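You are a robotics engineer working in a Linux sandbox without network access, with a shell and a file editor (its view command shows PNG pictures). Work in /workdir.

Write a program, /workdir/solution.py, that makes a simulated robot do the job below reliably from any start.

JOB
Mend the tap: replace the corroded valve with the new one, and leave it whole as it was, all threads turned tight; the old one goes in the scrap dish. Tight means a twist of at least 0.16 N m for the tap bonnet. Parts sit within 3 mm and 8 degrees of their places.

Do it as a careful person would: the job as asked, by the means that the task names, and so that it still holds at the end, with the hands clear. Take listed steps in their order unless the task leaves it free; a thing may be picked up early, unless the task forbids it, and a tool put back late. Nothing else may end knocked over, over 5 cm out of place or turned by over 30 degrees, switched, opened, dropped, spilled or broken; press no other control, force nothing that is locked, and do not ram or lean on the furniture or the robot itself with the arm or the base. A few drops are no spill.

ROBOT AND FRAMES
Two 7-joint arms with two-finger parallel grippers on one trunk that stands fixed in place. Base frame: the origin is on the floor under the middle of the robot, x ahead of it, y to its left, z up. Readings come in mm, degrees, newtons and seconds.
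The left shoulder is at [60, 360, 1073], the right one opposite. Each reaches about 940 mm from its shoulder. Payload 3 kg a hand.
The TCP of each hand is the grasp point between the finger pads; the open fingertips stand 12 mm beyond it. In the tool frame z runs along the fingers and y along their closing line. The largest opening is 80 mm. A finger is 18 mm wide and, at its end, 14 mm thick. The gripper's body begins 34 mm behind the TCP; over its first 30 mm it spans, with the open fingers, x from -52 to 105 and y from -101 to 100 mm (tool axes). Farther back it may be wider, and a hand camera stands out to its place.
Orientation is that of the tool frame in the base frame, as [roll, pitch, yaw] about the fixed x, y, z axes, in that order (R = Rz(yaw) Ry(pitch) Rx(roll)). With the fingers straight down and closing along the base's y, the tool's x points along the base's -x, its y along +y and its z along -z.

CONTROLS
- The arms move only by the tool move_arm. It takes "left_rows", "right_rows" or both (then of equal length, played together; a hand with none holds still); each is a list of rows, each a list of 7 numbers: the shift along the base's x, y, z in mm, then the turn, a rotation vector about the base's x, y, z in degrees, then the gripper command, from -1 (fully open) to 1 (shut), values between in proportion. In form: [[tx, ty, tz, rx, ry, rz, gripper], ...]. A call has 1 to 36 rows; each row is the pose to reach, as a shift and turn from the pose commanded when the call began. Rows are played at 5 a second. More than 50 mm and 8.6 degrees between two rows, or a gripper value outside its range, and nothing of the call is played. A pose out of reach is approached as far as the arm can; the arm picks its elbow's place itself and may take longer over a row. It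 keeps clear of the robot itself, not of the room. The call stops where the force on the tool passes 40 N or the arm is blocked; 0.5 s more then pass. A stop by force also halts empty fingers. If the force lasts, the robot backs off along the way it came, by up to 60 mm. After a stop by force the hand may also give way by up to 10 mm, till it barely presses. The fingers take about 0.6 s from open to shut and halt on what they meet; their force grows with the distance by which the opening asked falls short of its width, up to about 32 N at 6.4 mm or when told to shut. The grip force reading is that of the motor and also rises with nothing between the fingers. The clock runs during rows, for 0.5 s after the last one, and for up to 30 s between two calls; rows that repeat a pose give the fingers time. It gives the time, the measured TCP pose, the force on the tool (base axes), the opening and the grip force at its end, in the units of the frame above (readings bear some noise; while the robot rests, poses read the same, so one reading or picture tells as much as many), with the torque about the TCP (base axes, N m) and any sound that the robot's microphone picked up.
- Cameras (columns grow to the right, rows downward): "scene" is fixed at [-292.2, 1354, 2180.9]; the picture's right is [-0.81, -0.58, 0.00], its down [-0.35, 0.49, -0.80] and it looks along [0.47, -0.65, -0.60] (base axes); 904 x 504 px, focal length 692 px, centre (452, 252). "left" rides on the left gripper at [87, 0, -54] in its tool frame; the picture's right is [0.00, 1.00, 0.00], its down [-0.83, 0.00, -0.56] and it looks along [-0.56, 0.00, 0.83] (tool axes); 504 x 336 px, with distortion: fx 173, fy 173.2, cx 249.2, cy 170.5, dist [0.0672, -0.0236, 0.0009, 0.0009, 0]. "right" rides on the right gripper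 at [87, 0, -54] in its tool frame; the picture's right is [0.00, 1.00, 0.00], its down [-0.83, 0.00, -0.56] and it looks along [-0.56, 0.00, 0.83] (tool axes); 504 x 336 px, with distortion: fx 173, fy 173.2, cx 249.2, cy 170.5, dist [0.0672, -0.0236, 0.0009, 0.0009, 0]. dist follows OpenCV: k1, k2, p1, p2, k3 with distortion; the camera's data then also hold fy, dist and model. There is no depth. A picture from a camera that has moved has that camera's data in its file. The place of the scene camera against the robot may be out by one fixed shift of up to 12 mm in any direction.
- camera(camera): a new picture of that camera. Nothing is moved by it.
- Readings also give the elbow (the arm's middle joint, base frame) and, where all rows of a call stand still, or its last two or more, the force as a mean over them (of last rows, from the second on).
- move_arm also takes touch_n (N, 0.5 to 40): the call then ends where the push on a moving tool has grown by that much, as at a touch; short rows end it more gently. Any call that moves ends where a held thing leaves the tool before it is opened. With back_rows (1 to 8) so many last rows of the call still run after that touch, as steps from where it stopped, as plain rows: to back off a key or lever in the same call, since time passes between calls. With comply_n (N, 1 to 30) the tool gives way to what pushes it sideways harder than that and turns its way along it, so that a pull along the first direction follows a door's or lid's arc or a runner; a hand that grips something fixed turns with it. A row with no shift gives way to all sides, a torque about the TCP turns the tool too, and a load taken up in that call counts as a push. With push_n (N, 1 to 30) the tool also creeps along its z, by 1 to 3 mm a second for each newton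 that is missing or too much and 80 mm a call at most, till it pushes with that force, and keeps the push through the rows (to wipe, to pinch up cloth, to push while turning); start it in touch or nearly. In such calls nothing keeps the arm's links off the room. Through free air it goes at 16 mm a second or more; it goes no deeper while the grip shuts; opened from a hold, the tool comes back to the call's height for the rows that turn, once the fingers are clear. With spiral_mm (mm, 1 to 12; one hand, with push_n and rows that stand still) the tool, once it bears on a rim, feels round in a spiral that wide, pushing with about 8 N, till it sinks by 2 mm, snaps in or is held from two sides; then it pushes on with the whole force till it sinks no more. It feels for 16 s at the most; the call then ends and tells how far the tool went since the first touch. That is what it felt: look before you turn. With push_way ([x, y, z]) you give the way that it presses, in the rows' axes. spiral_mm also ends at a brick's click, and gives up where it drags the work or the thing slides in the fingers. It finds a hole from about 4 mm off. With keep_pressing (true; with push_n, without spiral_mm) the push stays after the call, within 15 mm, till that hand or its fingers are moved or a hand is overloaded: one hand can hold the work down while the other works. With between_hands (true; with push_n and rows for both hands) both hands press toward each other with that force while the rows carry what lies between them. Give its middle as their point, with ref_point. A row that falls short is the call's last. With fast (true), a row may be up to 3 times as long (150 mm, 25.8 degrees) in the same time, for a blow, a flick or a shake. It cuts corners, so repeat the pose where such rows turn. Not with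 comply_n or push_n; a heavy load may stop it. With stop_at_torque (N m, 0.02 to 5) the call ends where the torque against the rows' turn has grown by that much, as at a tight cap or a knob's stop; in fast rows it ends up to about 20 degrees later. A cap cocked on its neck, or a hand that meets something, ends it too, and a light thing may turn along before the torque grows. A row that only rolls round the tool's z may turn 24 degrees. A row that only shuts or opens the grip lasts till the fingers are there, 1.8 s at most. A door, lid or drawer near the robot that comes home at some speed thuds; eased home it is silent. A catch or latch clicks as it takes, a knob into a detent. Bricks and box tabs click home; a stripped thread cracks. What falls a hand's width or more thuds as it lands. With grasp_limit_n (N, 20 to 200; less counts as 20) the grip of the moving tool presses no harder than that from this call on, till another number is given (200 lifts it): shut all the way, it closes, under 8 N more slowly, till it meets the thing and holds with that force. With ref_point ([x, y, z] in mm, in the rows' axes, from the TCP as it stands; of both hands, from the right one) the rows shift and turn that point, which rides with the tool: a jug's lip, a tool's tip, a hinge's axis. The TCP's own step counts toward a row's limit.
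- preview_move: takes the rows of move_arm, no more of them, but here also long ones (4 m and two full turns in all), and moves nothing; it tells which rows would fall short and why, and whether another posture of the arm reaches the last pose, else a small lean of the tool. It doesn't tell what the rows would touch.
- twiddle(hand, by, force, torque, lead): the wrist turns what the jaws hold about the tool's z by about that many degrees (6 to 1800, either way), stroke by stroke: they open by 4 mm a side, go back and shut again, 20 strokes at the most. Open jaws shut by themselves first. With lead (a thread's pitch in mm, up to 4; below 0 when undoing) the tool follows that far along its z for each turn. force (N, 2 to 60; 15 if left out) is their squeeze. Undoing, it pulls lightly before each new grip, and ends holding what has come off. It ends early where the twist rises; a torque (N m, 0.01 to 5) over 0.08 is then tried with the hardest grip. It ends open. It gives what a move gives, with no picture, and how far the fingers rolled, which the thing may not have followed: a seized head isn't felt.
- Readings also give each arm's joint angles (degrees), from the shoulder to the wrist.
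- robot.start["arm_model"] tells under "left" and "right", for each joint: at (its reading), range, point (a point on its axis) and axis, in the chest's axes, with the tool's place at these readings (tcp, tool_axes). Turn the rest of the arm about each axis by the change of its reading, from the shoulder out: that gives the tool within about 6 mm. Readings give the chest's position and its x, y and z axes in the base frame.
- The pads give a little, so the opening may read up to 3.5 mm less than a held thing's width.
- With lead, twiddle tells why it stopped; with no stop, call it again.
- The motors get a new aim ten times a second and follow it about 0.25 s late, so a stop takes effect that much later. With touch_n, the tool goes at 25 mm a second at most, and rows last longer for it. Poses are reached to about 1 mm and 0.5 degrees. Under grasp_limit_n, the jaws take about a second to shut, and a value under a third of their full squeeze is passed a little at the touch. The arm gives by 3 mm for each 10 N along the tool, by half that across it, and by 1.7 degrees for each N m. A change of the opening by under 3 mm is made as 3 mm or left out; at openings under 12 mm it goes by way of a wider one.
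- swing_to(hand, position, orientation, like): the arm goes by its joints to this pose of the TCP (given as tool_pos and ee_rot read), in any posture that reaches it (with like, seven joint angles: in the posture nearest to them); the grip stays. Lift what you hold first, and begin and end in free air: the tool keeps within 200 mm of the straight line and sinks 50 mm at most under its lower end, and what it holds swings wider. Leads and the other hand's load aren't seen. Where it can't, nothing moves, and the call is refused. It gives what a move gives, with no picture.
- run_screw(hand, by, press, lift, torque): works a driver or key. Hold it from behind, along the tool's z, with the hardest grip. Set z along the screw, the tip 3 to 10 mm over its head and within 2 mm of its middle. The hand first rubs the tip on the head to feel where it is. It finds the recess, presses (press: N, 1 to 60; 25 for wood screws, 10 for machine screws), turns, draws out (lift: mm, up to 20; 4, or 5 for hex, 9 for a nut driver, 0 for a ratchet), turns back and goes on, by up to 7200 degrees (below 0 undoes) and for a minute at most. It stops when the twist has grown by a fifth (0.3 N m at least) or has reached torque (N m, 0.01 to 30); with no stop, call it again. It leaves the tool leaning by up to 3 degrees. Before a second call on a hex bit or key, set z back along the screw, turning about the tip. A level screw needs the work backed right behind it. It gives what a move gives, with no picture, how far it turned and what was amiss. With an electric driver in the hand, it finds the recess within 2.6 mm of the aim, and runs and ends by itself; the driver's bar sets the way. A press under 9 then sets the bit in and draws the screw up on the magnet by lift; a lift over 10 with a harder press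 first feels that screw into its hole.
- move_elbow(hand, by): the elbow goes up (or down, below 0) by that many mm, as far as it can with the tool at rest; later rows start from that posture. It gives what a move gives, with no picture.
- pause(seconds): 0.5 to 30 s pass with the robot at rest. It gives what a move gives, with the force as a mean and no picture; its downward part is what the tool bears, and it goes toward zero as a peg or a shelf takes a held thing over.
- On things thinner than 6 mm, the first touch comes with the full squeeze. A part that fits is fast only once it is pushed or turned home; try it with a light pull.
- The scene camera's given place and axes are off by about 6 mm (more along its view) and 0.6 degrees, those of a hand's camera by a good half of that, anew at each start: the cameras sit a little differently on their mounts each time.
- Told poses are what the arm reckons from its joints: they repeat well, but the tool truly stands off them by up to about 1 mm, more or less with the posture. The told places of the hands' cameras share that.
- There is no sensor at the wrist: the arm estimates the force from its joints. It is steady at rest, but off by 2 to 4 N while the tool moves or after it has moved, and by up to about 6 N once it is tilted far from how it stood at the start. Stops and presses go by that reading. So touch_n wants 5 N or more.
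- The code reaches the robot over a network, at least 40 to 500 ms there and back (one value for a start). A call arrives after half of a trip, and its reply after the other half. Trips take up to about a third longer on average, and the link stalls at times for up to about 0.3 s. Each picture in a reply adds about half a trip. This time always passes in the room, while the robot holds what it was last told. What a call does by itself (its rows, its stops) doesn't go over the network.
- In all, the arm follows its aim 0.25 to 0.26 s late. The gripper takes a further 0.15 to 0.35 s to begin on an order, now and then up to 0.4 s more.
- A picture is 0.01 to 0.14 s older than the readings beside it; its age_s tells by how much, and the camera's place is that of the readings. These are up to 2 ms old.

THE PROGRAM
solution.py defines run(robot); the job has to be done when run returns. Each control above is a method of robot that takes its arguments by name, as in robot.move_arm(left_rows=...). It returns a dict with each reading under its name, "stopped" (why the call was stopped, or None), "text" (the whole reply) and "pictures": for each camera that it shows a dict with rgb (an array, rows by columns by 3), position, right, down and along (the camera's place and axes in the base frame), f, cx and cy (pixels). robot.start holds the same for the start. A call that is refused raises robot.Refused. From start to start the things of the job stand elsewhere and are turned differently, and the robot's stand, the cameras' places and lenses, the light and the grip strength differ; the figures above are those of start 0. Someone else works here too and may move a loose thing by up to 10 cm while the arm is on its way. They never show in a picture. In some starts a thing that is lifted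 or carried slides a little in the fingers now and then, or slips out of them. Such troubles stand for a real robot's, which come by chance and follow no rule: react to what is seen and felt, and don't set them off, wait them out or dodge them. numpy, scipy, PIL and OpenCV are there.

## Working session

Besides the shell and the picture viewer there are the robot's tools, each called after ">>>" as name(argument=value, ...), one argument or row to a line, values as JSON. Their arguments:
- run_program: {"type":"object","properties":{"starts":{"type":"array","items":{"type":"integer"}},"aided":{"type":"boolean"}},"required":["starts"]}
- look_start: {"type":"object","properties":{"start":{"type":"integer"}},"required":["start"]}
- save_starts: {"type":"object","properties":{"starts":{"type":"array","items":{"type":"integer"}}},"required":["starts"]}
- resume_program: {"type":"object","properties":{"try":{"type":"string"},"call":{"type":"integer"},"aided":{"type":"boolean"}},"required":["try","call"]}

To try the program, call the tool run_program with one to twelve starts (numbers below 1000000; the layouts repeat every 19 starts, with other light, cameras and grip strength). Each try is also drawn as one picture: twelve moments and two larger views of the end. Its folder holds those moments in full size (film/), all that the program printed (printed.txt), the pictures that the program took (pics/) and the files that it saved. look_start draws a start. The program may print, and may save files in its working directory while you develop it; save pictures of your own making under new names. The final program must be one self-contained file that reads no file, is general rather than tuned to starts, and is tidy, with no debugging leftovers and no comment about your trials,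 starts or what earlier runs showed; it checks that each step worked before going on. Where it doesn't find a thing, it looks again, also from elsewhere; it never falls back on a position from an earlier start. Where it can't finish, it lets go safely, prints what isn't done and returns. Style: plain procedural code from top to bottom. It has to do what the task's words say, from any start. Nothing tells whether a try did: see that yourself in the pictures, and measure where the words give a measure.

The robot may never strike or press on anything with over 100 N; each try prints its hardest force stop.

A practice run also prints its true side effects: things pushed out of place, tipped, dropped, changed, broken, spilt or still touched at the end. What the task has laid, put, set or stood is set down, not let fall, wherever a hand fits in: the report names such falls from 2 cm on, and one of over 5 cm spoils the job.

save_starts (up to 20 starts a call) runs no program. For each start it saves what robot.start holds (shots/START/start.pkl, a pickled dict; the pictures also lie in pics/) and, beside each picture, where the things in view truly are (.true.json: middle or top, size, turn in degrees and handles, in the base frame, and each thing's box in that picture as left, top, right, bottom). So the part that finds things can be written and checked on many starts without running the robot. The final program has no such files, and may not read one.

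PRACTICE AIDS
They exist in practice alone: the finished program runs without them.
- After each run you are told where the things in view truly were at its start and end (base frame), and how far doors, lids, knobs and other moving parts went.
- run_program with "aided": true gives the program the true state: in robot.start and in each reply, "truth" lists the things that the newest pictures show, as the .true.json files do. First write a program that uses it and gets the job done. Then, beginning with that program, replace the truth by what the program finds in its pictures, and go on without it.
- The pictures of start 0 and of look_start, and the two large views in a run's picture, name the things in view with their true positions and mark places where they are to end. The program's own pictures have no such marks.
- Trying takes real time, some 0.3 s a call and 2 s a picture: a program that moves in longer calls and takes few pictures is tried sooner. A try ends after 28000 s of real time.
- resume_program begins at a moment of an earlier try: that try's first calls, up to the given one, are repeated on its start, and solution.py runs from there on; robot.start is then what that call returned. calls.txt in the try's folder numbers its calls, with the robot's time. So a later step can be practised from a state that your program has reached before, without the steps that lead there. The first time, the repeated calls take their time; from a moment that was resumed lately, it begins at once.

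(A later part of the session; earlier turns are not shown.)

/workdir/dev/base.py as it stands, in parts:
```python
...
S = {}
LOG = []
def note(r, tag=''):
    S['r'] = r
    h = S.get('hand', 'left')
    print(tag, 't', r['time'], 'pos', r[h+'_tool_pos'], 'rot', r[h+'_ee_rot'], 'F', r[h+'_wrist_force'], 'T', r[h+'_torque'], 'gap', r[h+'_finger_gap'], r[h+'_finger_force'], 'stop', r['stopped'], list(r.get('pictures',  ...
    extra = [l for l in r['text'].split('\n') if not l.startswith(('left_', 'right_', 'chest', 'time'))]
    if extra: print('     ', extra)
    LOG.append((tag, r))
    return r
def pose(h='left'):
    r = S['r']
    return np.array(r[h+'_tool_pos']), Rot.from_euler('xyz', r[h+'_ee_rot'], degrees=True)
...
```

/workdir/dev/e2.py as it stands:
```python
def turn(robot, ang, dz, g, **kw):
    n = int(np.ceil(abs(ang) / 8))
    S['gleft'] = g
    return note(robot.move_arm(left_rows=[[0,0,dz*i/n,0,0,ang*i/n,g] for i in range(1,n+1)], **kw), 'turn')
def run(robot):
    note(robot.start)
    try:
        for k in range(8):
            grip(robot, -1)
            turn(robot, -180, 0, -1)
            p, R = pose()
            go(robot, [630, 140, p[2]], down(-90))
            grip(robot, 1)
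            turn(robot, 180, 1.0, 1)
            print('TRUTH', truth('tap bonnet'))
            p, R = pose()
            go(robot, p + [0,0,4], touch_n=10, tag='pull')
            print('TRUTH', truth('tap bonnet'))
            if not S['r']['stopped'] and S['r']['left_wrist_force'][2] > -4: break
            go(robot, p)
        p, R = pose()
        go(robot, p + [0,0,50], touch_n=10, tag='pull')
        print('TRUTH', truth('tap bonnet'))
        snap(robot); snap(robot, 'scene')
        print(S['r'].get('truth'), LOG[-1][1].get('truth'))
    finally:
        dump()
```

>>> resume_program(
  try="003_start5",
  call=21,
  aided=true,
)

```text
start 5: the program ran to its end; ended at 44 s after 9 calls; force stops 0; side effects: ct bonnet is still touched; picture: runs/004_start5/film.png
truly, at the start (base frame, mm): new valve middle [590.0, 8.0, 762.0], turned -74.0 degrees; tap bonnet middle [630.0, 140.0, 842.0], turned -90.0 degrees; scrap top [660.0, -130.0, 744.0], turned -90.0 degrees; scrap dish middle [660.0, -130.0, 751.0], turned -90.0 degrees; siphon leaflet middle [821.0, 490.0, 873.0], turned 90.0 degrees; tap leaflet middle [843.0, 7.0, 873.0], turned -88.0 degrees
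truly, at the end (base frame, mm): new valve middle [590.0, 8.0, 762.0], turned -74.0 degrees; tap bonnet middle [630.0, 140.0, 843.0], turned -90.0 degrees; scrap top [660.0, -130.0, 744.0], turned -90.0 degrees; tap leaflet middle [843.0, 7.0, 873.0], turned -88.0 degrees; scrap dish middle [660.0, -130.0, 751.0], turned -90.0 degrees; siphon leaflet middle [821.0, 490.0, 873.0], turned 90.0 degrees; siphon foot middle [1020.0, 240.0, 768.0], turned 90.0 degrees; parts holder middle [1020.0, -28.0, 768.0], turned 90.0 degrees
s z of: [350.0, -40.0]", "stopped in row 1 (left hand): the force on the tool changed by as much as was asked; the commanded pose now lies on the row's line, as far along as the tool got"]
TRUTH {'name': 'tap bonnet', 'centre': [630.0, 140.0, 843.0], 'size': [52.0, 36.0, 64.0], 'yaw': -90.0, 'tilt': 0, 'foot_top_z': [811.0, 876.0]}
[{'name': 'new valve', 'centre': [590.0, 8.0, 762.0], 'size': [17.0, 17.0, 44.0], 'yaw': -74.0, 'tilt': 0, 'foot_top_z': [740.0, 784.0]}, {'name': 'tap bonnet', 'centre': [630.0, 140.0, 843.0], 'size': [52.0, 36.0, 64.0], 'yaw': -90.0, 'tilt': 0, 'foot_top_z': [811.0, 876.0]}, {'name': 'scrap', 'top': [660.0, -130.0, 744.0], 'size': [104.0, 84.0], 'yaw': -90.0}, {'name': 'tap leaflet', 'centre': [843.0, 7.0, 873.0], 'size': [420.0, 193.0, 265.0], 'yaw': -88.0, 'tilt': 0, 'foot_top_z': [740.0, 1005.0]}, {'name': 'scrap dish', 'centre': [660.0, -130.0, 751.0], 'size': [110.0, 90.0, 22.0], 'yaw': -90.0, 'tilt': 0, 'foot_top_z': [740.0, 762.0]}, {'name': 'siphon leaflet', 'centre': [821.0, 490.0, 873.0], 'size': [420.0, 193.0, 265.0], 'yaw': 90.0, 'tilt': 0, 'foot_top_z': [740.0, 1005.0]}, {'name': 'siphon foot', 'centre': [1020.0, 240.0, 768.0], 'size': [190.0, 110.0, 56.0], 'yaw': 90.0, 'tilt': 0, 'foot_top_z': [740.0, 796.0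]}, {'name': 'parts holder', 'centre': [1020.0, -28.0, 768.0], 'size': [235.0, 70.0, 56.0], 'yaw': 90.0, 'tilt': 0, 'foot_top_z': [740.0, 796.0]}] [{'name': 'new valve', 'centre': [590.0, 8.0, 762.0], 'size': [17.0, 17.0, 44.0], 'yaw': -74.0, 'tilt': 0, 'foot_top_z': [740.0, 784.0]}, {'name': 'tap bonnet', 'centre': [630.0, 140.0, 843.0], 'size': [52.0, 36.0, 64.0], 'yaw': -90.0, 'tilt': 0, 'foot_top_z': [811.0, 876.0]}, {'name': 'scrap', 'top': [660.0, -130.0, 744.0], 'size': [104.0, 84.0], 'yaw': -90.0}, {'name': 'tap leaflet', 'centre': [843.0, 7.0, 873.0], 'size': [420.0, 193.0, 265.0], 'yaw': -88.0, 'tilt': 0, 'foot_top_z': [740.0, 1005.0]}, {'name': 'scrap dish', 'centre': [660.0, -130.0, 751.0], 'size': [110.0, 90.0, 22.0], 'yaw': -90.0, 'tilt': 0, 'foot_top_z': [740.0, 762.0]}, {'name': 'siphon leaflet', 'centre': [821.0, 490.0, 873.0], 'size': [420.0, 193.0, 265.0], 'yaw': 90.0, 'tilt': 0, 'foot_top_z': [740.0, 1005.0]}, {'name': 'siphon foot', 'centre': [1020.0, 240.0, 768.0], 'size': [190.0, 110.0, 56.0], 'yaw': 90.0, 'tilt': 0, 'foot_top_z': [740.0, 796.0]}, {'name': 'parts holder', 'centre': [1020.0, -28.0, 768.0], 'size': [235.0, 70.0, 56.0], 'yaw': 90.0, 'tilt': 0, 'foot_top_z': [740.0, 796.0]}]
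```

```bash
cd /workdir; cut -c1-330 runs/004_start5/printed.txt | head -30
```

```text
 t 25.5 pos [630.0, 139.5, 869.4] rot [179.8, -0.2, -89.9] F [-3.1, 0.5, 4.4] T [-0.03, 0.25, -0.09] gap 11.9 29.3 stop None []
      ["left joints allow a turn about the tool's z of: [350.0, -40.0]"]
grip t 27.8 pos [630.0, 139.6, 869.3] rot [179.8, -0.2, -89.8] F [0.3, 1.0, -1.1] T [-0.09, 0.18, -0.22] gap 79.9 0.0 stop None []
      ["left joints allow a turn about the tool's z of: [350.0, -40.0]"]
turn t 33.0 pos [629.9, 139.4, 868.0] rot [180.0, -0.3, 89.9] F [-0.7, 0.9, 0.3] T [-0.27, -0.08, -0.37] gap 79.9 0.0 stop None []
      ["left joints allow a turn about the tool's z of: [170.0, -220.0]"]
go t 34.1 pos [630.4, 141.0, 868.0] rot [179.8, 0.2, 90.1] F [-1.1, 0.6, -0.1] T [-0.24, -0.28, -0.18] gap 79.9 0.1 stop None []
      ["left joints allow a turn about the tool's z of: [170.0, -220.0]"]
grip t 36.0 pos [629.9, 140.7, 869.9] rot [179.9, 0.2, 90.1] F [-3.9, 2.5, 3.3] T [-0.4, -0.12, -0.18] gap 11.9 29.0 stop None []
      ["left joints allow a turn about the tool's z of: [170.0, -220.0]"]
turn t 41.2 pos [630.0, 138.9, 870.4] rot [179.8, 0.2, -90.1] F [-2.0, -1.8, 5.0] T [-0.16, 0.19, -0.18] gap 11.9 29.6 stop None []
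      ["left joints allow a turn about the tool's z of: [350.0, -40.0]"]
TRUTH {'name': 'tap bonnet', 'centre': [630.0, 140.0, 843.0], 'size': [52.0, 36.0, 64.0], 'yaw': -90.0, 'tilt': 0, 'foot_top_z': [811.0, 876.0]}
pull t 42.2 pos [630.0, 138.9, 870.4] rot [179.9, 0.1, -90.1] F [0.9, -3.2, -3.3] T [-0.23, 0.08, -0.18] gap 11.9 29.2 stop None []
      ["left joints allow a turn about the tool's z of: [350.0, -40.0]"]
TRUTH {'name': 'tap bonnet', 'centre': [630.0, 140.0, 844.0], 'size': [52.0, 36.0, 64.0], 'yaw': -90.0, 'tilt': 0, 'foot_top_z': [811.0, 876.0]}
pull t 43.4 pos [630.0, 139.0, 870.5] rot [179.8, 0.2, -90.1] F [-0.4, -3.1, 0.0] T [-0.16, 0.17, -0.18] gap 11.9 28.8 stop stopped in row 1 (left hand): the force on the tool changed by as much as was asked; the commanded pose now lies on the row's line, as far along as the tool got []
      ["left joints allow a turn about the tool's z of: [350.0, -40.0]", "stopped in row 1 (left hand): the force on the tool changed by as much as was asked; the commanded pose now lies on the row's line, as far along as the tool got"]
TRUTH {'name': 'tap bonnet', 'centre': [630.0, 140.0, 843.0], 'size': [52.0, 36.0, 64.0], 'yaw': -90.0, 'tilt': 0, 'foot_top_z': [811.0, 876.0]}
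[{'name': 'new valve', 'centre': [590.0, 8.0, 762.0], 'size': [17.0, 17.0, 44.0], 'yaw': -74.0, 'tilt': 0, 'foot_top_z': [740.0, 784.0]}, {'name': 'tap bonnet', 'centre': [630.0, 140.0, 843.0], 'size': [52.0, 36.0, 64.0], 'yaw': -90.0, 'tilt': 0, 'foot_top_z': [811.0, 876.0]}, {'name': 'scrap', 'top': [660.0, -130.0, 744.0], 'si
```

```bash
cd /workdir; cat runs/004_start5/calls.txt | tail -12; python3 - <<'EOF'
s=open('dev/e2.py').read()
s=s.replace("if not S['r']['stopped'] and S['r']['left_wrist_force'][2] > -4: break","if pose()[0][2]-p[2] > 2: break")
s=s.replace("print(S['r'].get('truth'), LOG[-1][1].get('truth'))","print([t for t in LOG[-1][1].get('truth') if 'siph' not in t['name']])")
s=s.replace("turn(robot, 180, 1.0, 1)","turn(robot, 180, 0.75, 1)")
open('dev/e2.py','w').write(s)
s=open('dev/base.py').read()
s=s.replace("'stop', r['stopped'], list(r.get('pictures', {})))","'stop', (r['stopped'] or '')[:12])")
open('dev/base.py','w').write(s)
EOF
cat dev/base.py dev/e2.py > solution.py
```

```text
19 22.6 s move_arm
20 24.1 s move_arm
21 25.5 s move_arm
22 27.8 s move_arm
23 33.0 s move_arm
24 34.1 s move_arm
25 36.0 s move_arm
26 41.2 s move_arm
27 42.2 s move_arm
28 43.4 s move_arm
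29 43.5 s camera
30 43.8 s camera
```

>>> resume_program(
  try="003_start5",
  call=21,
  aided=true,
)

```text
start 5: the program ran to its end; ended at 135 s after 44 calls; force stops 0; side effects: none; picture: runs/005_start5/film.png
truly, at the start (base frame, mm): new valve middle [590.0, 8.0, 762.0], turned -74.0 degrees; tap bonnet middle [630.0, 140.0, 842.0], turned -90.0 degrees; scrap top [660.0, -130.0, 744.0], turned -90.0 degrees; scrap dish middle [660.0, -130.0, 751.0], turned -90.0 degrees; siphon leaflet middle [821.0, 490.0, 873.0], turned 90.0 degrees; tap leaflet middle [843.0, 7.0, 873.0], turned -88.0 degrees
truly, at the end (base frame, mm): new valve middle [590.0, 8.0, 762.0], turned -74.0 degrees; tap bonnet middle [630.0, 140.0, 846.0], turned -90.0 degrees; scrap top [660.0, -130.0, 744.0], turned -90.0 degrees; tap leaflet middle [843.0, 7.0, 873.0], turned -88.0 degrees; scrap dish middle [660.0, -130.0, 751.0], turned -90.0 degrees; siphon leaflet middle [821.0, 490.0, 873.0], turned 90.0 degrees; siphon foot middle [1020.0, 240.0, 768.0], turned 90.0 degrees
about the tool's z of: [350.0, -40.0]"]
grip t 116.9 pos [630.1, 139.5, 887.6] rot [179.9, 0.1, -89.9] F [0.9, 1.4, 0.0] T [-0.2, 0.18, -0.2] gap 79.9 0.1 stop 
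      ["left joints allow a turn about the tool's z of: [350.0, -40.0]"]
turn t 122.1 pos [630.6, 140.3, 891.3] rot [-179.9, -0.2, 89.9] F [-0.4, -0.2, 0.5] T [-0.04, 0.07, -0.08] gap 79.9 0.0 stop 
      ["left joints allow a turn about the tool's z of: [170.0, -220.0]"]
go t 123.2 pos [629.9, 139.5, 891.3] rot [179.8, 0.2, 90.1] F [-0.2, 0.7, 1.3] T [-0.32, 0.08, -0.13] gap 79.9 0.1 stop 
      ["left joints allow a turn about the tool's z of: [170.0, -220.0]"]
grip t 125.2 pos [629.9, 139.6, 891.2] rot [179.8, 0.2, 90.2] F [-0.3, 0.7, 1.3] T [-0.31, 0.08, -0.11] gap 0.0 22.2 stop 
      ["left joints allow a turn about the tool's z of: [170.0, -220.0]"]
turn t 130.5 pos [630.1, 139.3, 892.2] rot [179.8, 0.4, -89.7] F [0.7, 0.2, 1.9] T [-0.22, 0.15, -0.1] gap 0.0 22.3 stop 
      ["left joints allow a turn about the tool's z of: [350.0, -40.0]"]
TRUTH {'name': 'tap bonnet', 'centre': [630.0, 140.0, 846.0], 'size': [52.0, 36.0, 64.0], 'yaw': -90.0, 'tilt': 0, 'foot_top_z': [814.0, 878.0]}
pull t 131.5 pos [630.0, 139.3, 896.4] rot [179.8, 0.5, -90.0] F [0.3, 0.9, 1.0] T [-0.14, 0.12, -0.09] gap 0.0 22.5 stop 
      ["left joints allow a turn about the tool's z of: [350.0, -40.0]"]
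TRUTH {'name': 'tap bonnet', 'centre': [630.0, 140.0, 846.0], 'size': [52.0, 36.0, 64.0], 'yaw': -90.0, 'tilt': 0, 'foot_top_z': [814.0, 878.0]}
pull t 134.4 pos [630.3, 139.7, 946.1] rot [179.8, 0.5, -90.0] F [0.2, 0.1, -0.4] T [-0.17, -0.04, -0.04] gap 0.0 22.5 stop 
      ["left joints allow a turn about the tool's z of: [350.0, -10.0]"]
TRUTH {'name': 'tap bonnet', 'centre': [630.0, 140.0, 846.0], 'size': [52.0, 36.0, 64.0], 'yaw': -90.0, 'tilt': 0, 'foot_top_z': [814.0, 878.0]}
[{'name': 'new valve', 'centre': [590.0, 8.0, 762.0], 'size': [17.0, 17.0, 44.0], 'yaw': -74.0, 'tilt': 0, 'foot_top_z': [740.0, 784.0]}, {'name': 'tap bonnet', 'centre': [630.0, 140.0, 846.0], 'size': [52.0, 36.0, 64.0], 'yaw': -90.0, 'tilt': 0, 'foot_top_z': [814.0, 878.0]}, {'name': 'scrap', 'top': [660.0, -130.0, 744.0], 'size': [104.0, 84.0], 'yaw': -90.0}, {'name': 'tap leaflet', 'centre': [843.0, 7.0, 873.0], 'size': [420.0, 193.0, 265.0], 'yaw': -88.0, 'tilt': 0, 'foot_top_z': [740.0, 1005.0]}, {'name': 'scrap dish', 'centre': [660.0, -130.0, 751.0], 'size': [110.0, 90.0, 22.0], 'yaw': -90.0, 'tilt': 0, 'foot_top_z': [740.0, 762.0]}]
```

```bash
cd /workdir; grep -v 'joints allow' runs/005_start5/printed.txt | cut -c1-200 | sed "s/'name': 'tap bonnet', //; s/'size': .52.0, 36.0, 64.0., //" | head -70
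```

```text
 t 25.5 pos [630.0, 139.5, 869.4] rot [179.8, -0.2, -89.9] F [-3.1, 0.5, 4.4] T [-0.03, 0.25, -0.09] gap 11.9 29.3 stop 
grip t 27.8 pos [630.0, 139.6, 869.3] rot [179.8, -0.2, -89.8] F [0.3, 1.0, -1.1] T [-0.09, 0.18, -0.22] gap 79.9 0.0 stop 
turn t 33.0 pos [629.9, 139.4, 868.0] rot [180.0, -0.3, 89.9] F [-0.7, 0.9, 0.3] T [-0.27, -0.08, -0.37] gap 79.9 0.0 stop 
go t 34.1 pos [630.4, 141.0, 868.0] rot [179.8, 0.2, 90.1] F [-1.1, 0.6, -0.1] T [-0.24, -0.28, -0.18] gap 79.9 0.1 stop 
grip t 36.0 pos [629.9, 140.7, 869.9] rot [179.9, 0.2, 90.1] F [-3.9, 2.5, 3.3] T [-0.4, -0.12, -0.18] gap 11.9 29.0 stop 
turn t 41.2 pos [630.0, 138.9, 870.4] rot [179.8, 0.2, -90.1] F [-2.0, -1.8, 5.0] T [-0.16, 0.19, -0.18] gap 11.9 29.6 stop 
TRUTH {'centre': [630.0, 140.0, 843.0], 'yaw': -90.0, 'tilt': 0, 'foot_top_z': [811.0, 876.0]}
pull t 42.2 pos [630.0, 138.9, 870.4] rot [179.9, 0.1, -90.1] F [0.9, -3.2, -3.3] T [-0.23, 0.08, -0.19] gap 11.9 29.2 stop 
TRUTH {'centre': [630.0, 140.0, 844.0], 'yaw': -90.0, 'tilt': 0, 'foot_top_z': [811.0, 876.0]}
go t 43.3 pos [630.0, 138.9, 870.4] rot [179.9, 0.2, -90.1] F [0.9, -3.2, -3.3] T [-0.22, 0.09, -0.18] gap 11.9 29.7 stop 
grip t 45.5 pos [630.0, 139.0, 870.4] rot [179.8, 0.2, -90.1] F [-0.2, 0.3, 0.5] T [-0.19, 0.14, -0.18] gap 79.5 0.0 stop 
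turn t 50.8 pos [630.7, 141.4, 872.6] rot [-179.9, 0.2, 89.9] F [-1.0, -0.5, 0.5] T [-0.06, -0.1, -0.12] gap 79.5 0.1 stop 
go t 51.8 pos [630.0, 139.0, 872.9] rot [-180.0, 0.2, 90.4] F [-1.0, 0.1, 0.8] T [-0.17, 0.0, -0.13] gap 79.5 0.0 stop 
grip t 53.5 pos [630.1, 139.0, 872.9] rot [-180.0, 0.2, 90.4] F [-0.8, 0.5, 1.1] T [-0.2, -0.01, -0.17] gap 11.6 28.6 stop 
turn t 58.7 pos [630.0, 140.3, 873.4] rot [180.0, 0.2, -89.6] F [0.5, 1.0, 0.9] T [0.04, -0.07, -0.31] gap 11.6 29.3 stop 
TRUTH {'centre': [630.0, 140.0, 844.0], 'yaw': 90.0, 'tilt': 0, 'foot_top_z': [812.0, 876.0]}
pull t 59.8 pos [629.9, 140.3, 873.4] rot [180.0, 0.2, -89.6] F [3.8, -0.6, -7.1] T [-0.01, -0.17, -0.31] gap 11.6 28.9 stop 
TRUTH {'centre': [630.0, 140.0, 844.0], 'yaw': 90.0, 'tilt': 0, 'foot_top_z': [812.0, 876.0]}
go t 60.8 pos [629.9, 140.3, 873.4] rot [180.0, 0.2, -89.6] F [3.8, -0.7, -7.2] T [0.01, -0.19, -0.32] gap 11.6 28.9 stop 
grip t 63.1 pos [630.0, 140.2, 873.5] rot [179.9, 0.2, -89.4] F [0.0, -2.0, 0.9] T [0.04, -0.07, -0.29] gap 79.9 0.2 stop 
turn t 68.6 pos [629.3, 139.1, 877.2] rot [179.8, 0.2, 90.1] F [-0.4, 1.0, 1.1] T [-0.19, -0.06, -0.28] gap 79.9 0.1 stop 
go t 69.6 pos [630.2, 140.7, 877.6] rot [-179.9, -0.2, 90.2] F [-0.7, 0.5, 1.7] T [-0.36, -0.03, -0.18] gap 79.9 0.0 stop 
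grip t 71.7 pos [629.8, 140.6, 877.5] rot [-179.9, -0.2, 90.2] F [-2.2, 0.2, 1.6] T [-0.29, 0.08, -0.18] gap 11.6 29.4 stop 
turn t 76.9 pos [630.0, 138.8, 878.0] rot [-180.0, -0.3, -89.7] F [-1.3, -2.2, 0.6] T [-0.32, 0.06, -0.18] gap 11.6 28.7 stop 
TRUTH {'centre': [630.0, 140.0, 845.0], 'yaw': -90.0, 'tilt': 0, 'foot_top_z': [813.0, 877.0]}
pull t 78.0 pos [630.0, 138.8, 878.1] rot [-180.0, -0.3, -89.7] F [1.6, -3.5, -7.3] T [-0.37, -0.04, -0.14] gap 11.6 28.8 stop 
TRUTH {'centre': [630.0, 140.0, 845.0], 'yaw': -90.0, 'tilt': 0, 'foot_top_z': [813.0, 877.0]}
go t 79.0 pos [630.0, 138.8, 878.1] rot [-180.0, -0.3, -89.7] F [1.6, -3.5, -7.3] T [-0.36, -0.04, -0.15] gap 11.6 29.1 stop 
grip t 81.3 pos [630.2, 138.9, 878.2] rot [-180.0, -0.3, -89.7] F [0.2, 0.8, 0.7] T [-0.32, 0.03, -0.17] gap 79.9 0.0 stop 
turn t 86.6 pos [630.4, 140.2, 881.9] rot [180.0, -0.3, 90.1] F [0.9, 0.4, 1.1] T [-0.38, 0.14, -0.04] gap 79.9 0.1 stop 
go t 87.7 pos [630.1, 139.6, 882.0] rot [-179.9, 0.1, 90.1] F [0.0, 1.3, 1.2] T [-0.37, 0.06, -0.08] gap 79.9 0.0 stop 
grip t 89.5 pos [629.9, 139.6, 882.2] rot [-179.9, 0.1, 90.1] F [-1.3, 1.2, 1.1] T [-0.33, 0.1, -0.13] gap 11.6 29.0 stop 
turn t 94.8 pos [630.1, 139.7, 882.9] rot [-180.0, 0.1, -89.7] F [0.5, -0.8, 0.7] T [0.01, 0.08, -0.09] gap 11.6 28.6 stop 
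TRUTH {'centre': [630.0, 140.0, 846.0], 'yaw': 90.0, 'tilt': 0, 'foot_top_z': [814.0, 878.0]}
pull t 95.8 pos [630.0, 139.7, 883.0] rot [-180.0, 0.1, -89.9] F [3.6, -1.9, -7.7] T [-0.01, 0.0, -0.11] gap 11.6 29.3 stop 
TRUTH {'centre': [630.0, 140.0, 846.0], 'yaw': 90.0, 'tilt': 0, 'foot_top_z': [814.0, 878.0]}
go t 96.9 pos [630.0, 139.7, 883.0] rot [-180.0, 0.1, -89.9] F [3.4, -1.9, -7.5] T [-0.02, 0.0, -0.09] gap 11.6 29.6 stop 
grip t 98.9 pos [630.1, 139.8, 883.0] rot [-180.0, 0.1, -89.9] F [0.7, -0.4, 0.6] T [0.01, 0.09, -0.14] gap 79.9 0.0 stop 
turn t 104.2 pos [629.6, 140.0, 886.7] rot [-180.0, 0.0, 90.2] F [-0.3, 0.3, 1.0] T [-0.3, -0.09, -0.27] gap 79.9 0.0 stop 
go t 105.2 pos [630.2, 139.8, 886.8] rot [-180.0, 0.0, 90.1] F [-1.2, 1.1, 1.4] T [-0.43, -0.14, -0.24] gap 79.9 0.0 stop 
grip t 107.1 pos [630.0, 139.9, 886.8] rot [-180.0, 0.0, 90.1] F [-2.0, 1.2, 1.4] T [-0.39, -0.08, -0.26] gap 11.2 28.9 stop 
turn t 112.3 pos [630.0, 139.4, 887.5] rot [180.0, 0.1, -89.9] F [-2.5, 0.7, 0.2] T [-0.2, 0.15, -0.19] gap 11.2 29.1 stop 
TRUTH {'centre': [630.0, 140.0, 846.0], 'yaw': -90.0, 'tilt': 0, 'foot_top_z': [814.0, 879.0]}
pull t 113.4 pos [630.0, 139.4, 887.5] rot [179.9, 0.1, -90.0] F [-0.2, -0.9, -8.7] T [-0.25, 0.18, -0.16] gap 11.2 28.7 stop 
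TRUTH {'centre': [630.0, 140.0, 847.0], 'yaw': -90.0, 'tilt': 0, 'foot_top_z': [814.0, 879.0]}
go t 114.4 pos [630.0, 139.4, 887.5] rot [179.9, 0.1, -90.0] F [-0.2, -1.0, -8.6] T [-0.24, 0.17, -0.15] gap 11.2 28.6 stop 
grip t 116.9 pos [630.1, 139.5, 887.6] rot [179.9, 0.1, -89.9] F [0.9, 1.4, 0.0] T [-0.2, 0.18, -0.2] gap 79.9 0.1 stop 
turn t 122.1 pos [630.6, 140.3, 891.3] rot [-179.9, -0.2, 89.9] F [-0.4, -0.2, 0.5] T [-0.04, 0.07, -0.08] gap 79.9 0.0 stop 
go t 123.2 pos [629.9, 139.5, 891.3] rot [179.8, 0.2, 90.1] F [-0.2, 0.7, 1.3] T [-0.32, 0.08, -0.13] gap 79.9 0.1 stop 
grip t 125.2 pos [629.9, 139.6, 891.2] rot [179.8, 0.2, 90.2] F [-0.3, 0.7, 1.3] T [-0.31, 0.08, -0.11] gap 0.0 22.2 stop 
turn t 130.5 pos [630.1, 139.3, 892.2] rot [179.8, 0.4, -89.7] F [0.7, 0.2, 1.9] T [-0.22, 0.15, -0.1] gap 0.0 22.3 stop 
TRUTH {'centre': [630.0, 140.0, 846.0], 'yaw': -90.0, 'tilt': 0, 'foot_top_z': [814.0, 878.0]}
pull t 131.5 pos [630.0, 139.3, 896.4] rot [179.8, 0.5, -90.0] F [0.3, 0.9, 1.0] T [-0.14, 0.12, -0.09] gap 0.0 22.5 stop 
TRUTH {'centre': [630.0, 140.0, 846.0], 'yaw': -90.0, 'tilt': 0, 'foot_top_z': [814.0, 878.0]}
pull t 134.4 pos [630.3, 139.7, 946.1] rot [179.8, 0.5, -90.0] F [0.2, 0.1, -0.4] T [-0.17, -0.04, -0.04] gap 0.0 22.5 stop 
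TRUTH {'centre': [630.0, 140.0, 846.0], 'yaw': -90.0, 'tilt': 0, 'foot_top_z': [814.0, 878.0]}
[{'name': 'new valve', 'centre': [590.0, 8.0, 762.0], 'size': [17.0, 17.0, 44.0], 'yaw': -74.0, 'tilt': 0, 'foot_top_z': [740.0, 784.0]}, {'centre': [630.0, 140.0, 846.0], 'size'
```

```bash
cd /workdir; cat > dev/base.py <<'EOF'
import numpy as np, pickle, time
from scipy.spatial.transform import Rotation as Rot
S = {}
LOG = []
def note(r, tag='', h='left'):
    S['r'] = r
    c = S.get('c'+h)
    e = '' if c is None else np.round(np.array(r[h+'_tool_pos']) - c[0], 1)
    print(f"{tag:7s}", 't', r['time'], 'pos', r[h+'_tool_pos'], 'err', e, 'rot', r[h+'_ee_rot'], 'F', r[h+'_wrist_force'], 'T', r[h+'_torque'], 'gap', r[h+'_finger_gap'], r[h+'_finger_force'], (r['stopped'] or '')[:12])
    extra = [l for l in r['text'].split('\n') if not l.startswith(('left_', 'right_', 'chest', 'time', 'left joints', 'right joints'))]
    if extra: print('     ', extra)
    LOG.append((tag, r))
    return r
def pose(h='left'):
    r = S['r']
    return np.array(r[h+'_tool_pos']), Rot.from_euler('xyz', r[h+'_ee_rot'], degrees=True)
def begin(robot):
    note(robot.start)
    for h in ('left', 'right'):
        S['c'+h] = pose(h)
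        S['g'+h] = -1 if robot.start[h+'_finger_force'] < 5 and robot.start[h+'_finger_gap'] > 70 else (1 if robot.start[h+'_finger_force'] > 10 else gap2g(robot.start[h+'_finger_gap']))
def cmd(h='left'): return S['c'+h][0].copy(), S['c'+h][1]
def down(yaw=0, tilt=0):
    return Rot.from_euler('z', yaw, degrees=True) * Rot.from_euler('y', -tilt, degrees=True) * Rot.from_matrix(np.diag([-1., 1, -1]))
def play(robot, rows, h='left', tag='go', **kw):
    p0, R0 = cmd(h)
    r = robot.move_arm(**{h+'_rows': [[float(x) for x in r] for r in rows]}, **kw)
    S['r'] = r
    S['g'+h] = rows[-1][6]
    if r['stopped'] or 'push_n' in kw or 'comply_n' in kw: S['c'+h] = pose(h)
    else: S['c'+h] = (p0 + rows[-1][:3], Rot.from_rotvec(rows[-1][3:6], degrees=True) * R0)
    return note(r, tag, h)
def go(robot, p=None, R=None, g=None, h='left', step=30, astep=8, tag='go', hold=0, **kw):
    p0, R0 = cmd(h)
    if g is None: g = S['g'+h]
    d = np.zeros(3) if p is None else np.array(p, float) - p0
    w = np.zeros(3) if R is None else (R * R0.inv()).as_rotvec(degrees=True)
    n = int(max(1, np.ceil(np.linalg.norm(d) / step), np.ceil(np.linalg.norm(w) / astep)))
    rows = [[*(d * k / n), *(w * k / n), g] for k in range(1, n + 1)]
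    rows += [rows[-1]] * hold
    return play(robot, rows, h, tag, **kw)
def turn(robot, ang, dz=0, astep=8, **kw):
    n = int(np.ceil(abs(ang) / astep))
    return play(robot, [[0,0,dz*i/n,0,0,ang*i/n,S['gleft']] for i in range(1,n+1)], tag='turn', **kw)
def grip(robot, g, h='left', **kw):
    return play(robot, [[0,0,0,0,0,0,g]], h, 'grip', **kw)
def gap2g(gap): return 1 - gap / 40
def snap(robot, c='left', tag='cam'):
    r = robot.camera(camera=c)
    r['pose'] = {k: v for k, v in S['r'].items() if k.startswith(('left_', 'right_'))}
    LOG.append((tag, r))
    return r
def dump():
    pickle.dump(LOG, open('log.pkl', 'wb'))
def truth(name):
    for tag, r in LOG[::-1]:
        for x in r.get('truth') or []:
            if x['name'] == name: return x
def show(*names):
    t = LOG[-1][1].get('truth') or []
    for x in t:
        if (x['name'] in names) if names else not x['name'].startswith(('siph', 'parts', 'tap leaf', 'scrap', 'ring')): print('   TRUTH', *x.values())
EOF
cat > dev/e3.py <<'EOF'
def run(robot):
    begin(robot)
    c = np.array(truth('tap bonnet')['centre'])
    try:
        go(robot, [c[0], c[1], 920], down(-90))
        go(robot, [c[0], c[1], 868], down(-90))
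        note(robot.pause(seconds=2))
        z = 868
        for k in range(14):
            grip(robot, 1)
            turn(robot, 180, 0, astep=20)
            z += 0.65
            go(robot, [c[0], c[1], z+5], tag='pull')
            show('tap bonnet')
            if pose()[0][2] - z > 3.5 and S['r']['left_wrist_force'][2] > -4: break
            go(robot, [c[0], c[1], z])
            grip(robot, -1)
            turn(robot, -180, 0, astep=20)
        go(robot, [c[0], c[1], z+60], touch_n=10, tag='pull')
        snap(robot); snap(robot, 'scene'); show()
    finally:
        dump()
EOF
cat dev/base.py dev/e3.py > solution.py
```

```text
(no output)
```

>>> run_program(
  starts=[3],
  aided=true,
)

```text
start 3: the program ran to its end; ended at 15 s after 9 calls; force stops 3, the hardest at 57 N; side effects: none; picture: runs/006_start3/film.png
truly, at the start (base frame, mm): new valve middle [451.0, 114.0, 762.0], turned 153.0 degrees; tap bonnet middle [380.0, 90.0, 842.0], turned -90.0 degrees; scrap top [410.0, -180.0, 744.0], turned -90.0 degrees; tap leaflet middle [587.0, -23.0, 873.0], turned -87.0 degrees; siphon leaflet middle [571.0, 440.0, 873.0], turned 90.0 degrees; siphon flask middle [770.0, -160.0, 823.0], turned -90.0 degrees; scrap dish middle [410.0, -180.0, 751.0], turned -90.0 degrees; parts holder middle [770.0, -78.0, 768.0], turned 90.0 degrees; siphon foot middle [770.0, 190.0, 768.0], turned 90.0 degrees; ring arm middle [760.0, 424.0, 746.0], turned 90.0 degrees
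truly, at the end (base frame, mm): new valve middle [451.0, 114.0, 762.0], turned 153.0 degrees; tap bonnet middle [380.0, 90.0, 842.0], turned -90.0 degrees; scrap top [410.0, -180.0, 744.0], turned -90.0 degrees; tap leaflet middle [585.0, -33.0, 873.0], turned -86.0 degrees; scrap dish middle [410.0, -180.0, 751.0], turned -90.0 degrees; siphon flask middle [770.0, -160.0, 823.0], turned -90.0 degrees; siphon leaflet middle [570.0, 395.0, 874.0], turned 78.0 degrees; parts holder middle [770.0, -78.0, 768.0], turned 90.0 degrees
        t 0.0 pos [557.3, 277.0, 1061.6] err  rot [180.0, 0.0, -180.0] F [0.0, 0.0, 0.0] T [0.0, 0.0, 0.0] gap 80.0 0.1 
go      t 1.9 pos [482.7, 190.7, 1016.5] err [0. 0. 0.] rot [176.2, 0.9, 138.1] F [1.0, -0.8, -0.6] T [0.23, 0.07, 0.26] gap 80.0 0.1 stopped in r
      ['stops so far: 1, the hardest at 57 N', 'stopped in row 7 (left hand): the force on the tool passed its limit at 57 N (the readings are from after the stop); the commanded pose is now the measured one']
go      t 3.6 pos [467.5, 165.2, 1010.0] err [0. 0. 0.] rot [173.7, 1.7, 126.5] F [-0.3, 2.3, 6.2] T [0.1, -0.36, 0.11] gap 80.0 0.0 stopped in r
      ['stops so far: 2, the hardest at 57 N', 'stopped in row 3 (left hand): the force on the tool passed its limit at 45 N (the readings are from after the stop); the commanded pose is now the measured one']
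        t 6.2 pos [467.3, 165.8, 1010.9] err [-0.2  0.6  0.9] rot [174.1, 1.8, 126.4] F [-0.2, 2.6, 4.3] T [0.05, -0.3, 0.1] gap 80.0 0.1 
      ['stops so far: 2, the hardest at 57 N']
grip    t 7.6 pos [467.4, 164.8, 1013.4] err [-0.1 -0.4  3.4] rot [174.1, 1.7, 126.3] F [1.5, 1.3, 6.9] T [0.05, -0.16, 0.0] gap 0.0 20.4 
      ['stops so far: 2, the hardest at 57 N']
turn    t 11.0 pos [466.4, 165.5, 1008.7] err [-1.1  0.3 -1.3] rot [174.5, 1.4, -53.4] F [-0.6, 1.4, 0.5] T [0.04, -0.09, 0.17] gap 0.0 20.9 
      ['stops so far: 2, the hardest at 57 N']
pull    t 12.9 pos [386.9, 96.9, 887.4] err [0. 0. 0.] rot [174.8, 1.7, -53.5] F [0.0, 1.2, 0.5] T [-0.04, 0.06, 0.12] gap 9.9 1.1 stopped in r
      ['stops so far: 3, the hardest at 57 N', 'stopped in row 6 (left hand): the force on the tool passed its limit at 40 N (the readings are from after the stop); the commanded pose is now the measured one']
   TRUTH tap bonnet [380.0, 90.0, 842.0] [52.0, 36.0, 64.0] -90.0 0 [810.0, 874.0]
pull    t 15.2 pos [381.1, 91.4, 927.5] err [ 1.1  1.4 -1.1] rot [174.5, 1.6, -53.5] F [0.2, 1.2, -0.1] T [-0.11, 0.05, 0.04] gap 0.0 0.1 
      ['stops so far: 3, the hardest at 57 N']
   TRUTH new valve [451.0, 114.0, 762.0] [17.0, 17.0, 44.0] 153.0 0 [740.0, 784.0]
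   TRUTH tap bonnet [380.0, 90.0, 842.0] [52.0, 36.0, 64.0] -90.0 0 [810.0, 874.0]
```

```bash
cd /workdir; cut -c1-200 runs/006_start3/printed.txt | grep -v '^grip'
```

```text
        t 0.0 pos [557.3, 277.0, 1061.6] err  rot [180.0, 0.0, -180.0] F [0.0, 0.0, 0.0] T [0.0, 0.0, 0.0] gap 80.0 0.1 
go      t 1.9 pos [482.7, 190.7, 1016.5] err [0. 0. 0.] rot [176.2, 0.9, 138.1] F [1.0, -0.8, -0.6] T [0.23, 0.07, 0.26] gap 80.0 0.1 stopped in r
      ['stops so far: 1, the hardest at 57 N', 'stopped in row 7 (left hand): the force on the tool passed its limit at 57 N (the readings are from after the stop); the commanded pose is now the measu
go      t 3.6 pos [467.5, 165.2, 1010.0] err [0. 0. 0.] rot [173.7, 1.7, 126.5] F [-0.3, 2.3, 6.2] T [0.1, -0.36, 0.11] gap 80.0 0.0 stopped in r
      ['stops so far: 2, the hardest at 57 N', 'stopped in row 3 (left hand): the force on the tool passed its limit at 45 N (the readings are from after the stop); the commanded pose is now the measu
        t 6.2 pos [467.3, 165.8, 1010.9] err [-0.2  0.6  0.9] rot [174.1, 1.8, 126.4] F [-0.2, 2.6, 4.3] T [0.05, -0.3, 0.1] gap 80.0 0.1 
      ['stops so far: 2, the hardest at 57 N']
      ['stops so far: 2, the hardest at 57 N']
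turn    t 11.0 pos [466.4, 165.5, 1008.7] err [-1.1  0.3 -1.3] rot [174.5, 1.4, -53.4] F [-0.6, 1.4, 0.5] T [0.04, -0.09, 0.17] gap 0.0 20.9 
      ['stops so far: 2, the hardest at 57 N']
pull    t 12.9 pos [386.9, 96.9, 887.4] err [0. 0. 0.] rot [174.8, 1.7, -53.5] F [0.0, 1.2, 0.5] T [-0.04, 0.06, 0.12] gap 9.9 1.1 stopped in r
      ['stops so far: 3, the hardest at 57 N', 'stopped in row 6 (left hand): the force on the tool passed its limit at 40 N (the readings are from after the stop); the commanded pose is now the measu
   TRUTH tap bonnet [380.0, 90.0, 842.0] [52.0, 36.0, 64.0] -90.0 0 [810.0, 874.0]
pull    t 15.2 pos [381.1, 91.4, 927.5] err [ 1.1  1.4 -1.1] rot [174.5, 1.6, -53.5] F [0.2, 1.2, -0.1] T [-0.11, 0.05, 0.04] gap 0.0 0.1 
      ['stops so far: 3, the hardest at 57 N']
   TRUTH new valve [451.0, 114.0, 762.0] [17.0, 17.0, 44.0] 153.0 0 [740.0, 784.0]
   TRUTH tap bonnet [380.0, 90.0, 842.0] [52.0, 36.0, 64.0] -90.0 0 [810.0, 874.0]
```

```bash
cd /workdir; python3 - <<'EOF'
s=open('dev/e3.py').read()
s=s.replace("        go(robot, [c[0], c[1], 920], down(-90))\n","        go(robot, [c[0], c[1], 1070], down(-90))\n        go(robot, [c[0], c[1], 920], down(-90))\n")
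open('dev/e3.py','w').write(s)
EOF
cat dev/base.py dev/e3.py > solution.py
```

```text
(no output)
```

>>> run_program(
  starts=[7],
  aided=true,
)

```text
start 7: the program ran to its end; ended at 100 s after 58 calls; force stops 0; side effects: ct bonnet is still touched; picture: runs/007_start7/film.png
truly, at the start (base frame, mm): new valve middle [535.0, 99.0, 762.0], turned -25.0 degrees; tap bonnet middle [680.0, 140.0, 842.0], turned -90.0 degrees; scrap top [647.0, -111.0, 744.0], turned -171.0 degrees; scrap dish middle [647.0, -111.0, 751.0], turned -171.0 degrees
truly, at the end (base frame, mm): new valve middle [535.0, 99.0, 762.0], turned -25.0 degrees; guide bush middle [680.0, 140.0, 820.0], turned -90.0 degrees; tap bonnet middle [680.0, 141.0, 907.0], turned 90.0 degrees; corroded valve middle [680.0, 140.0, 820.0], turned -90.0 degrees; scrap top [647.0, -111.0, 744.0], turned -171.0 degrees; tap leaflet middle [863.0, 10.0, 873.0], turned -91.0 degrees; scrap dish middle [647.0, -111.0, 751.0], turned -171.0 degrees; siphon leaflet middle [871.0, 490.0, 873.0], turned 90.0 degrees
3.9, -4.2, -7.8] T [-0.02, -0.15, 0.01] gap 11.9 34.3 
   TRUTH tap bonnet [680.0, 140.0, 847.0] [52.0, 36.0, 64.0] 90.0 0 [815.0, 879.0]
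go      t 76.9 pos [680.2, 139.7, 873.3] err [ 0.2 -0.3  0.8] rot [180.0, -0.1, -90.2] F [0.6, -2.9, 1.3] T [0.0, -0.04, 0.02] gap 11.9 33.8 
grip    t 78.6 pos [679.9, 139.9, 871.8] err [-0.1 -0.1 -0.7] rot [179.9, 0.0, -90.1] F [-0.7, 0.2, 1.0] T [-0.1, -0.11, 0.04] gap 80.0 0.1 
turn    t 81.1 pos [680.0, 140.4, 872.1] err [ 0.   0.4 -0.4] rot [-179.9, 0.0, 89.5] F [0.1, -0.4, -0.2] T [0.07, -0.05, 0.05] gap 80.0 0.1 
grip    t 82.6 pos [680.2, 140.3, 873.1] err [0.2 0.3 0.6] rot [180.0, 0.0, 89.8] F [-1.4, 0.3, 2.6] T [-0.01, -0.06, -0.06] gap 11.9 34.4 
turn    t 85.1 pos [680.3, 139.4, 873.9] err [ 0.3 -0.6  1.4] rot [-180.0, 0.1, -90.0] F [-0.6, -0.2, 3.8] T [-0.02, 0.1, -0.06] gap 11.9 33.9 
pull    t 86.0 pos [680.3, 139.4, 874.0] err [ 0.3 -0.6 -4.2] rot [-180.0, 0.1, -90.0] F [4.2, -2.4, -7.9] T [-0.08, -0.05, -0.08] gap 11.9 33.7 
   TRUTH tap bonnet [680.0, 140.0, 848.0] [52.0, 36.0, 64.0] -90.0 0 [816.0, 880.0]
go      t 86.9 pos [680.3, 139.4, 874.0] err [ 0.3 -0.6  0.8] rot [-180.0, 0.1, -90.0] F [1.0, -1.4, 1.6] T [-0.02, 0.07, -0.11] gap 11.9 34.2 
grip    t 88.6 pos [679.8, 140.0, 872.5] err [-0.2  0.  -0.7] rot [179.9, 0.1, -90.0] F [-1.9, 0.0, 0.5] T [0.05, -0.18, -0.01] gap 79.8 0.0 
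turn    t 91.2 pos [680.5, 139.5, 873.0] err [ 0.5 -0.5 -0.2] rot [180.0, 0.1, 89.4] F [-1.1, -0.1, 0.7] T [-0.03, -0.07, -0.11] gap 79.8 0.1 
grip    t 92.8 pos [680.0, 140.2, 873.9] err [0.  0.2 0.7] rot [180.0, 0.0, 89.9] F [-0.4, -1.3, 2.5] T [0.14, -0.15, -0.13] gap 11.9 33.9 
turn    t 95.3 pos [680.1, 140.5, 874.0] err [0.1 0.5 0.8] rot [-179.9, 0.0, -89.8] F [-0.6, -0.3, 3.0] T [-0.07, -0.12, -0.04] gap 11.9 33.7 
pull    t 96.4 pos [679.8, 140.4, 877.8] err [-0.2  0.4 -1. ] rot [-179.9, 0.0, -90.0] F [0.2, 0.0, -1.1] T [-0.06, -0.09, -0.07] gap 11.9 34.1 
   TRUTH tap bonnet [680.0, 141.0, 852.0] [52.0, 36.0, 64.0] 90.0 0 [820.0, 884.0]
pull    t 99.3 pos [680.3, 140.5, 933.1] err [ 0.3  0.5 -0.7] rot [-179.9, 0.0, -90.0] F [-0.6, -0.5, -2.2] T [-0.08, 0.01, -0.09] gap 11.9 34.1 
   TRUTH new valve [535.0, 99.0, 762.0] [17.0, 17.0, 44.0] -25.0 0 [740.0, 784.0]
   TRUTH guide bush [680.0, 140.0, 820.0] [24.0, 24.0, 19.0] -90.0 0 [811.0, 830.0]
   TRUTH tap bonnet [680.0, 141.0, 907.0] [52.0, 36.0, 64.0] 90.0 0 [875.0, 939.0]
   TRUTH corroded valve [680.0, 140.0, 820.0] [17.0, 17.0, 44.0] -90.0 0 [798.0, 842.0]
```

```bash
cd /workdir; cut -c1-200 runs/007_start7/printed.txt | grep -v '^grip' | head -40
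```

```text
        t 0.0 pos [545.3, 371.6, 1121.3] err  rot [-180.0, 0.0, -179.9] F [0.0, 0.0, 0.0] T [0.0, 0.0, 0.0] gap 80.0 0.0 
go      t 3.0 pos [680.3, 140.1, 1070.5] err [0.3 0.1 0.5] rot [-179.8, 0.0, 89.7] F [-0.8, 0.8, 1.3] T [-0.14, -0.03, -0.06] gap 80.0 0.1 
go      t 4.7 pos [679.7, 139.6, 919.9] err [-0.3 -0.4 -0.1] rot [-179.9, 0.1, 89.9] F [-0.2, 0.6, 1.0] T [-0.12, 0.14, 0.01] gap 80.0 0.0 
go      t 5.8 pos [679.5, 140.2, 867.9] err [-0.5  0.2 -0.1] rot [-179.9, 0.0, 89.9] F [-0.4, 1.3, 1.1] T [-0.2, -0.02, 0.0] gap 80.0 0.1 
        t 8.5 pos [679.9, 140.1, 868.0] err [-0.1  0.1  0. ] rot [-179.9, 0.1, 89.9] F [0.1, 1.6, 0.2] T [-0.2, 0.02, 0.01] gap 80.0 0.0 
turn    t 13.3 pos [680.0, 139.6, 868.9] err [ 0.  -0.4  0.9] rot [179.9, 0.1, -89.7] F [-2.6, 0.1, 3.4] T [-0.05, -0.15, 0.09] gap 11.9 33.4 
pull    t 14.2 pos [680.0, 139.6, 868.9] err [ 0.  -0.4 -4.8] rot [179.9, 0.1, -89.9] F [3.1, -1.8, -8.9] T [-0.11, -0.26, 0.08] gap 11.9 33.9 
   TRUTH tap bonnet [680.0, 140.0, 843.0] [52.0, 36.0, 64.0] 90.0 0 [811.0, 875.0]
go      t 15.1 pos [680.0, 139.6, 868.9] err [ 0.  -0.4  0.2] rot [179.9, 0.1, -90.0] F [-1.2, 0.0, 0.9] T [-0.06, -0.15, 0.09] gap 11.9 34.7 
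turn    t 19.3 pos [680.2, 140.6, 868.8] err [0.2 0.6 0.1] rot [179.9, -0.1, 89.7] F [-0.6, 0.7, 1.1] T [-0.03, -0.16, -0.17] gap 79.5 0.0 
turn    t 23.6 pos [680.0, 139.7, 869.3] err [ 0.  -0.3  0.6] rot [180.0, -0.2, -89.8] F [0.9, -1.5, 1.0] T [-0.12, 0.09, -0.03] gap 11.9 34.0 
pull    t 24.5 pos [680.0, 139.7, 869.3] err [ 0.  -0.3 -5. ] rot [180.0, -0.2, -89.9] F [6.0, -3.9, -10.3] T [-0.17, 0.01, -0.01] gap 11.9 34.3 
   TRUTH tap bonnet [680.0, 140.0, 844.0] [52.0, 36.0, 64.0] -90.0 0 [811.0, 876.0]
go      t 25.4 pos [680.0, 139.7, 869.3] err [ 0.  -0.3  0. ] rot [179.9, -0.2, -89.9] F [2.1, -2.5, -0.4] T [-0.12, 0.09, -0.03] gap 11.9 34.2 
turn    t 29.8 pos [679.8, 140.1, 868.7] err [-0.2  0.1 -0.6] rot [179.9, 0.0, 89.6] F [-1.5, 0.4, -0.1] T [-0.08, -0.08, -0.05] gap 80.0 0.1 
turn    t 34.3 pos [680.0, 139.7, 870.1] err [ 0.  -0.3  0.8] rot [-180.0, 0.2, -89.9] F [-1.3, 0.5, 3.3] T [-0.02, 0.07, -0.07] gap 11.9 34.0 
pull    t 35.2 pos [680.0, 139.7, 870.1] err [ 0.  -0.3 -4.8] rot [179.9, 0.1, -89.9] F [4.0, -1.5, -8.9] T [-0.1, -0.06, -0.03] gap 11.9 33.8 
   TRUTH tap bonnet [680.0, 140.0, 844.0] [52.0, 36.0, 64.0] 90.0 0 [812.0, 876.0]
go      t 36.1 pos [680.0, 139.7, 870.1] err [ 0.  -0.3  0.2] rot [179.9, 0.2, -89.9] F [-0.2, 0.2, 1.2] T [-0.02, 0.06, -0.03] gap 11.9 34.5 
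turn    t 40.3 pos [679.8, 139.3, 870.4] err [-0.2 -0.7  0.5] rot [179.9, 0.1, 89.5] F [0.1, -0.1, -0.3] T [-0.05, 0.02, -0.07] gap 79.8 0.2 
turn    t 44.5 pos [680.1, 140.3, 870.9] err [0.1 0.3 1. ] rot [-180.0, 0.2, -90.0] F [-1.6, -1.0, 2.2] T [0.03, -0.08, -0.07] gap 11.9 34.0 
pull    t 45.4 pos [680.1, 140.3, 870.9] err [ 0.1  0.3 -4.7] rot [-180.0, 0.2, -90.0] F [2.7, -2.9, -7.6] T [-0.02, -0.18, 0.0] gap 11.9 34.0 
   TRUTH tap bonnet [680.0, 140.0, 845.0] [52.0, 36.0, 64.0] -90.0 0 [813.0, 877.0]
go      t 46.2 pos [680.1, 140.3, 870.9] err [0.1 0.3 0.3] rot [179.9, 0.2, -90.1] F [-0.1, -1.5, -0.3] T [0.01, -0.07, 0.01] gap 11.9 33.8 
turn    t 50.4 pos [679.9, 140.0, 871.1] err [-0.1  0.   0.5] rot [179.8, 0.0, 89.3] F [-0.3, 0.6, 0.6] T [-0.1, -0.02, -0.09] gap 80.0 0.1 
turn    t 54.8 pos [680.2, 140.2, 871.6] err [0.2 0.2 1. ] rot [179.9, 0.1, -89.7] F [-2.1, 0.3, 3.6] T [-0.09, -0.11, 0.09] gap 11.9 33.9 
pull    t 55.7 pos [680.2, 140.2, 871.6] err [ 0.2  0.2 -4.6] rot [179.9, 0.1, -89.8] F [2.2, -1.2, -6.3] T [-0.16, -0.17, 0.1] gap 11.9 33.7 
   TRUTH tap bonnet [680.0, 140.0, 846.0] [52.0, 36.0, 64.0] 90.0 0 [814.0, 878.0]
go      t 56.6 pos [680.2, 140.2, 871.6] err [0.2 0.2 0.4] rot [179.9, 0.1, -89.9] F [-2.0, 0.2, 3.1] T [-0.09, -0.09, 0.1] gap 11.9 34.1 
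turn    t 60.8 pos [680.6, 140.6, 871.3] err [0.6 0.6 0.1] rot [179.9, -0.2, 89.8] F [-1.5, 0.2, 1.4] T [-0.14, -0.24, -0.05] gap 80.0 0.1 
turn    t 65.0 pos [680.2, 140.0, 872.3] err [0.2 0.  1.1] rot [180.0, -0.1, -90.2] F [-1.0, -0.7, 2.4] T [0.01, -0.06, -0.08] gap 11.9 33.7 
pull    t 65.9 pos [680.2, 140.0, 872.3] err [ 0.2  0.  -4.6] rot [179.9, -0.1, -90.1] F [3.2, -2.3, -7.4] T [-0.02, -0.15, -0.08] gap 11.9 34.2 
   TRUTH tap bonnet [680.0, 140.0, 847.0] [52.0, 36.0, 64.0] -90.0 0 [815.0, 879.0]
go      t 66.8 pos [680.2, 140.0, 872.3] err [0.2 0.  0.4] rot [179.9, -0.1, -90.1] F [-0.6, -1.2, 2.0] T [0.06, -0.04, -0.08] gap 11.9 34.3 
turn    t 70.9 pos [680.4, 140.3, 871.7] err [ 0.4  0.3 -0.2] rot [179.8, -0.2, 89.7] F [-0.7, 0.3, 0.1] T [-0.14, -0.04, 0.01] gap 80.0 0.1 
turn    t 75.1 pos [680.2, 139.7, 873.2] err [ 0.2 -0.3  1.3] rot [179.9, -0.1, -90.1] F [-2.5, -0.1, 4.2] T [0.01, -0.04, 0.06] gap 11.9 34.0 
pull    t 76.0 pos [680.2, 139.7, 873.3] err [ 0.2 -0.3 -4.2] rot [180.0, -0.1, -90.2] F [3.9, -4.2, -7.8] T [-0.02, -0.15, 0.01] gap 11.9 34.3 
   TRUTH tap bonnet [680.0, 140.0, 847.0] [52.0, 36.0, 64.0] 90.0 0 [815.0, 879.0]
go      t 76.9 pos [680.2, 139.7, 873.3] err [ 0.2 -0.3  0.8] rot [180.0, -0.1, -90.2] F [0.6, -2.9, 1.3] T [0.0, -0.04, 0.02] gap 11.9 33.8 
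turn    t 81.1 pos [680.0, 140.4, 872.1] err [ 0.   0.4 -0.4] rot [-179.9, 0.0, 89.5] F [0.1, -0.4, -0.2] T [0.07, -0.05, 0.05] gap 80.0 0.1 
```

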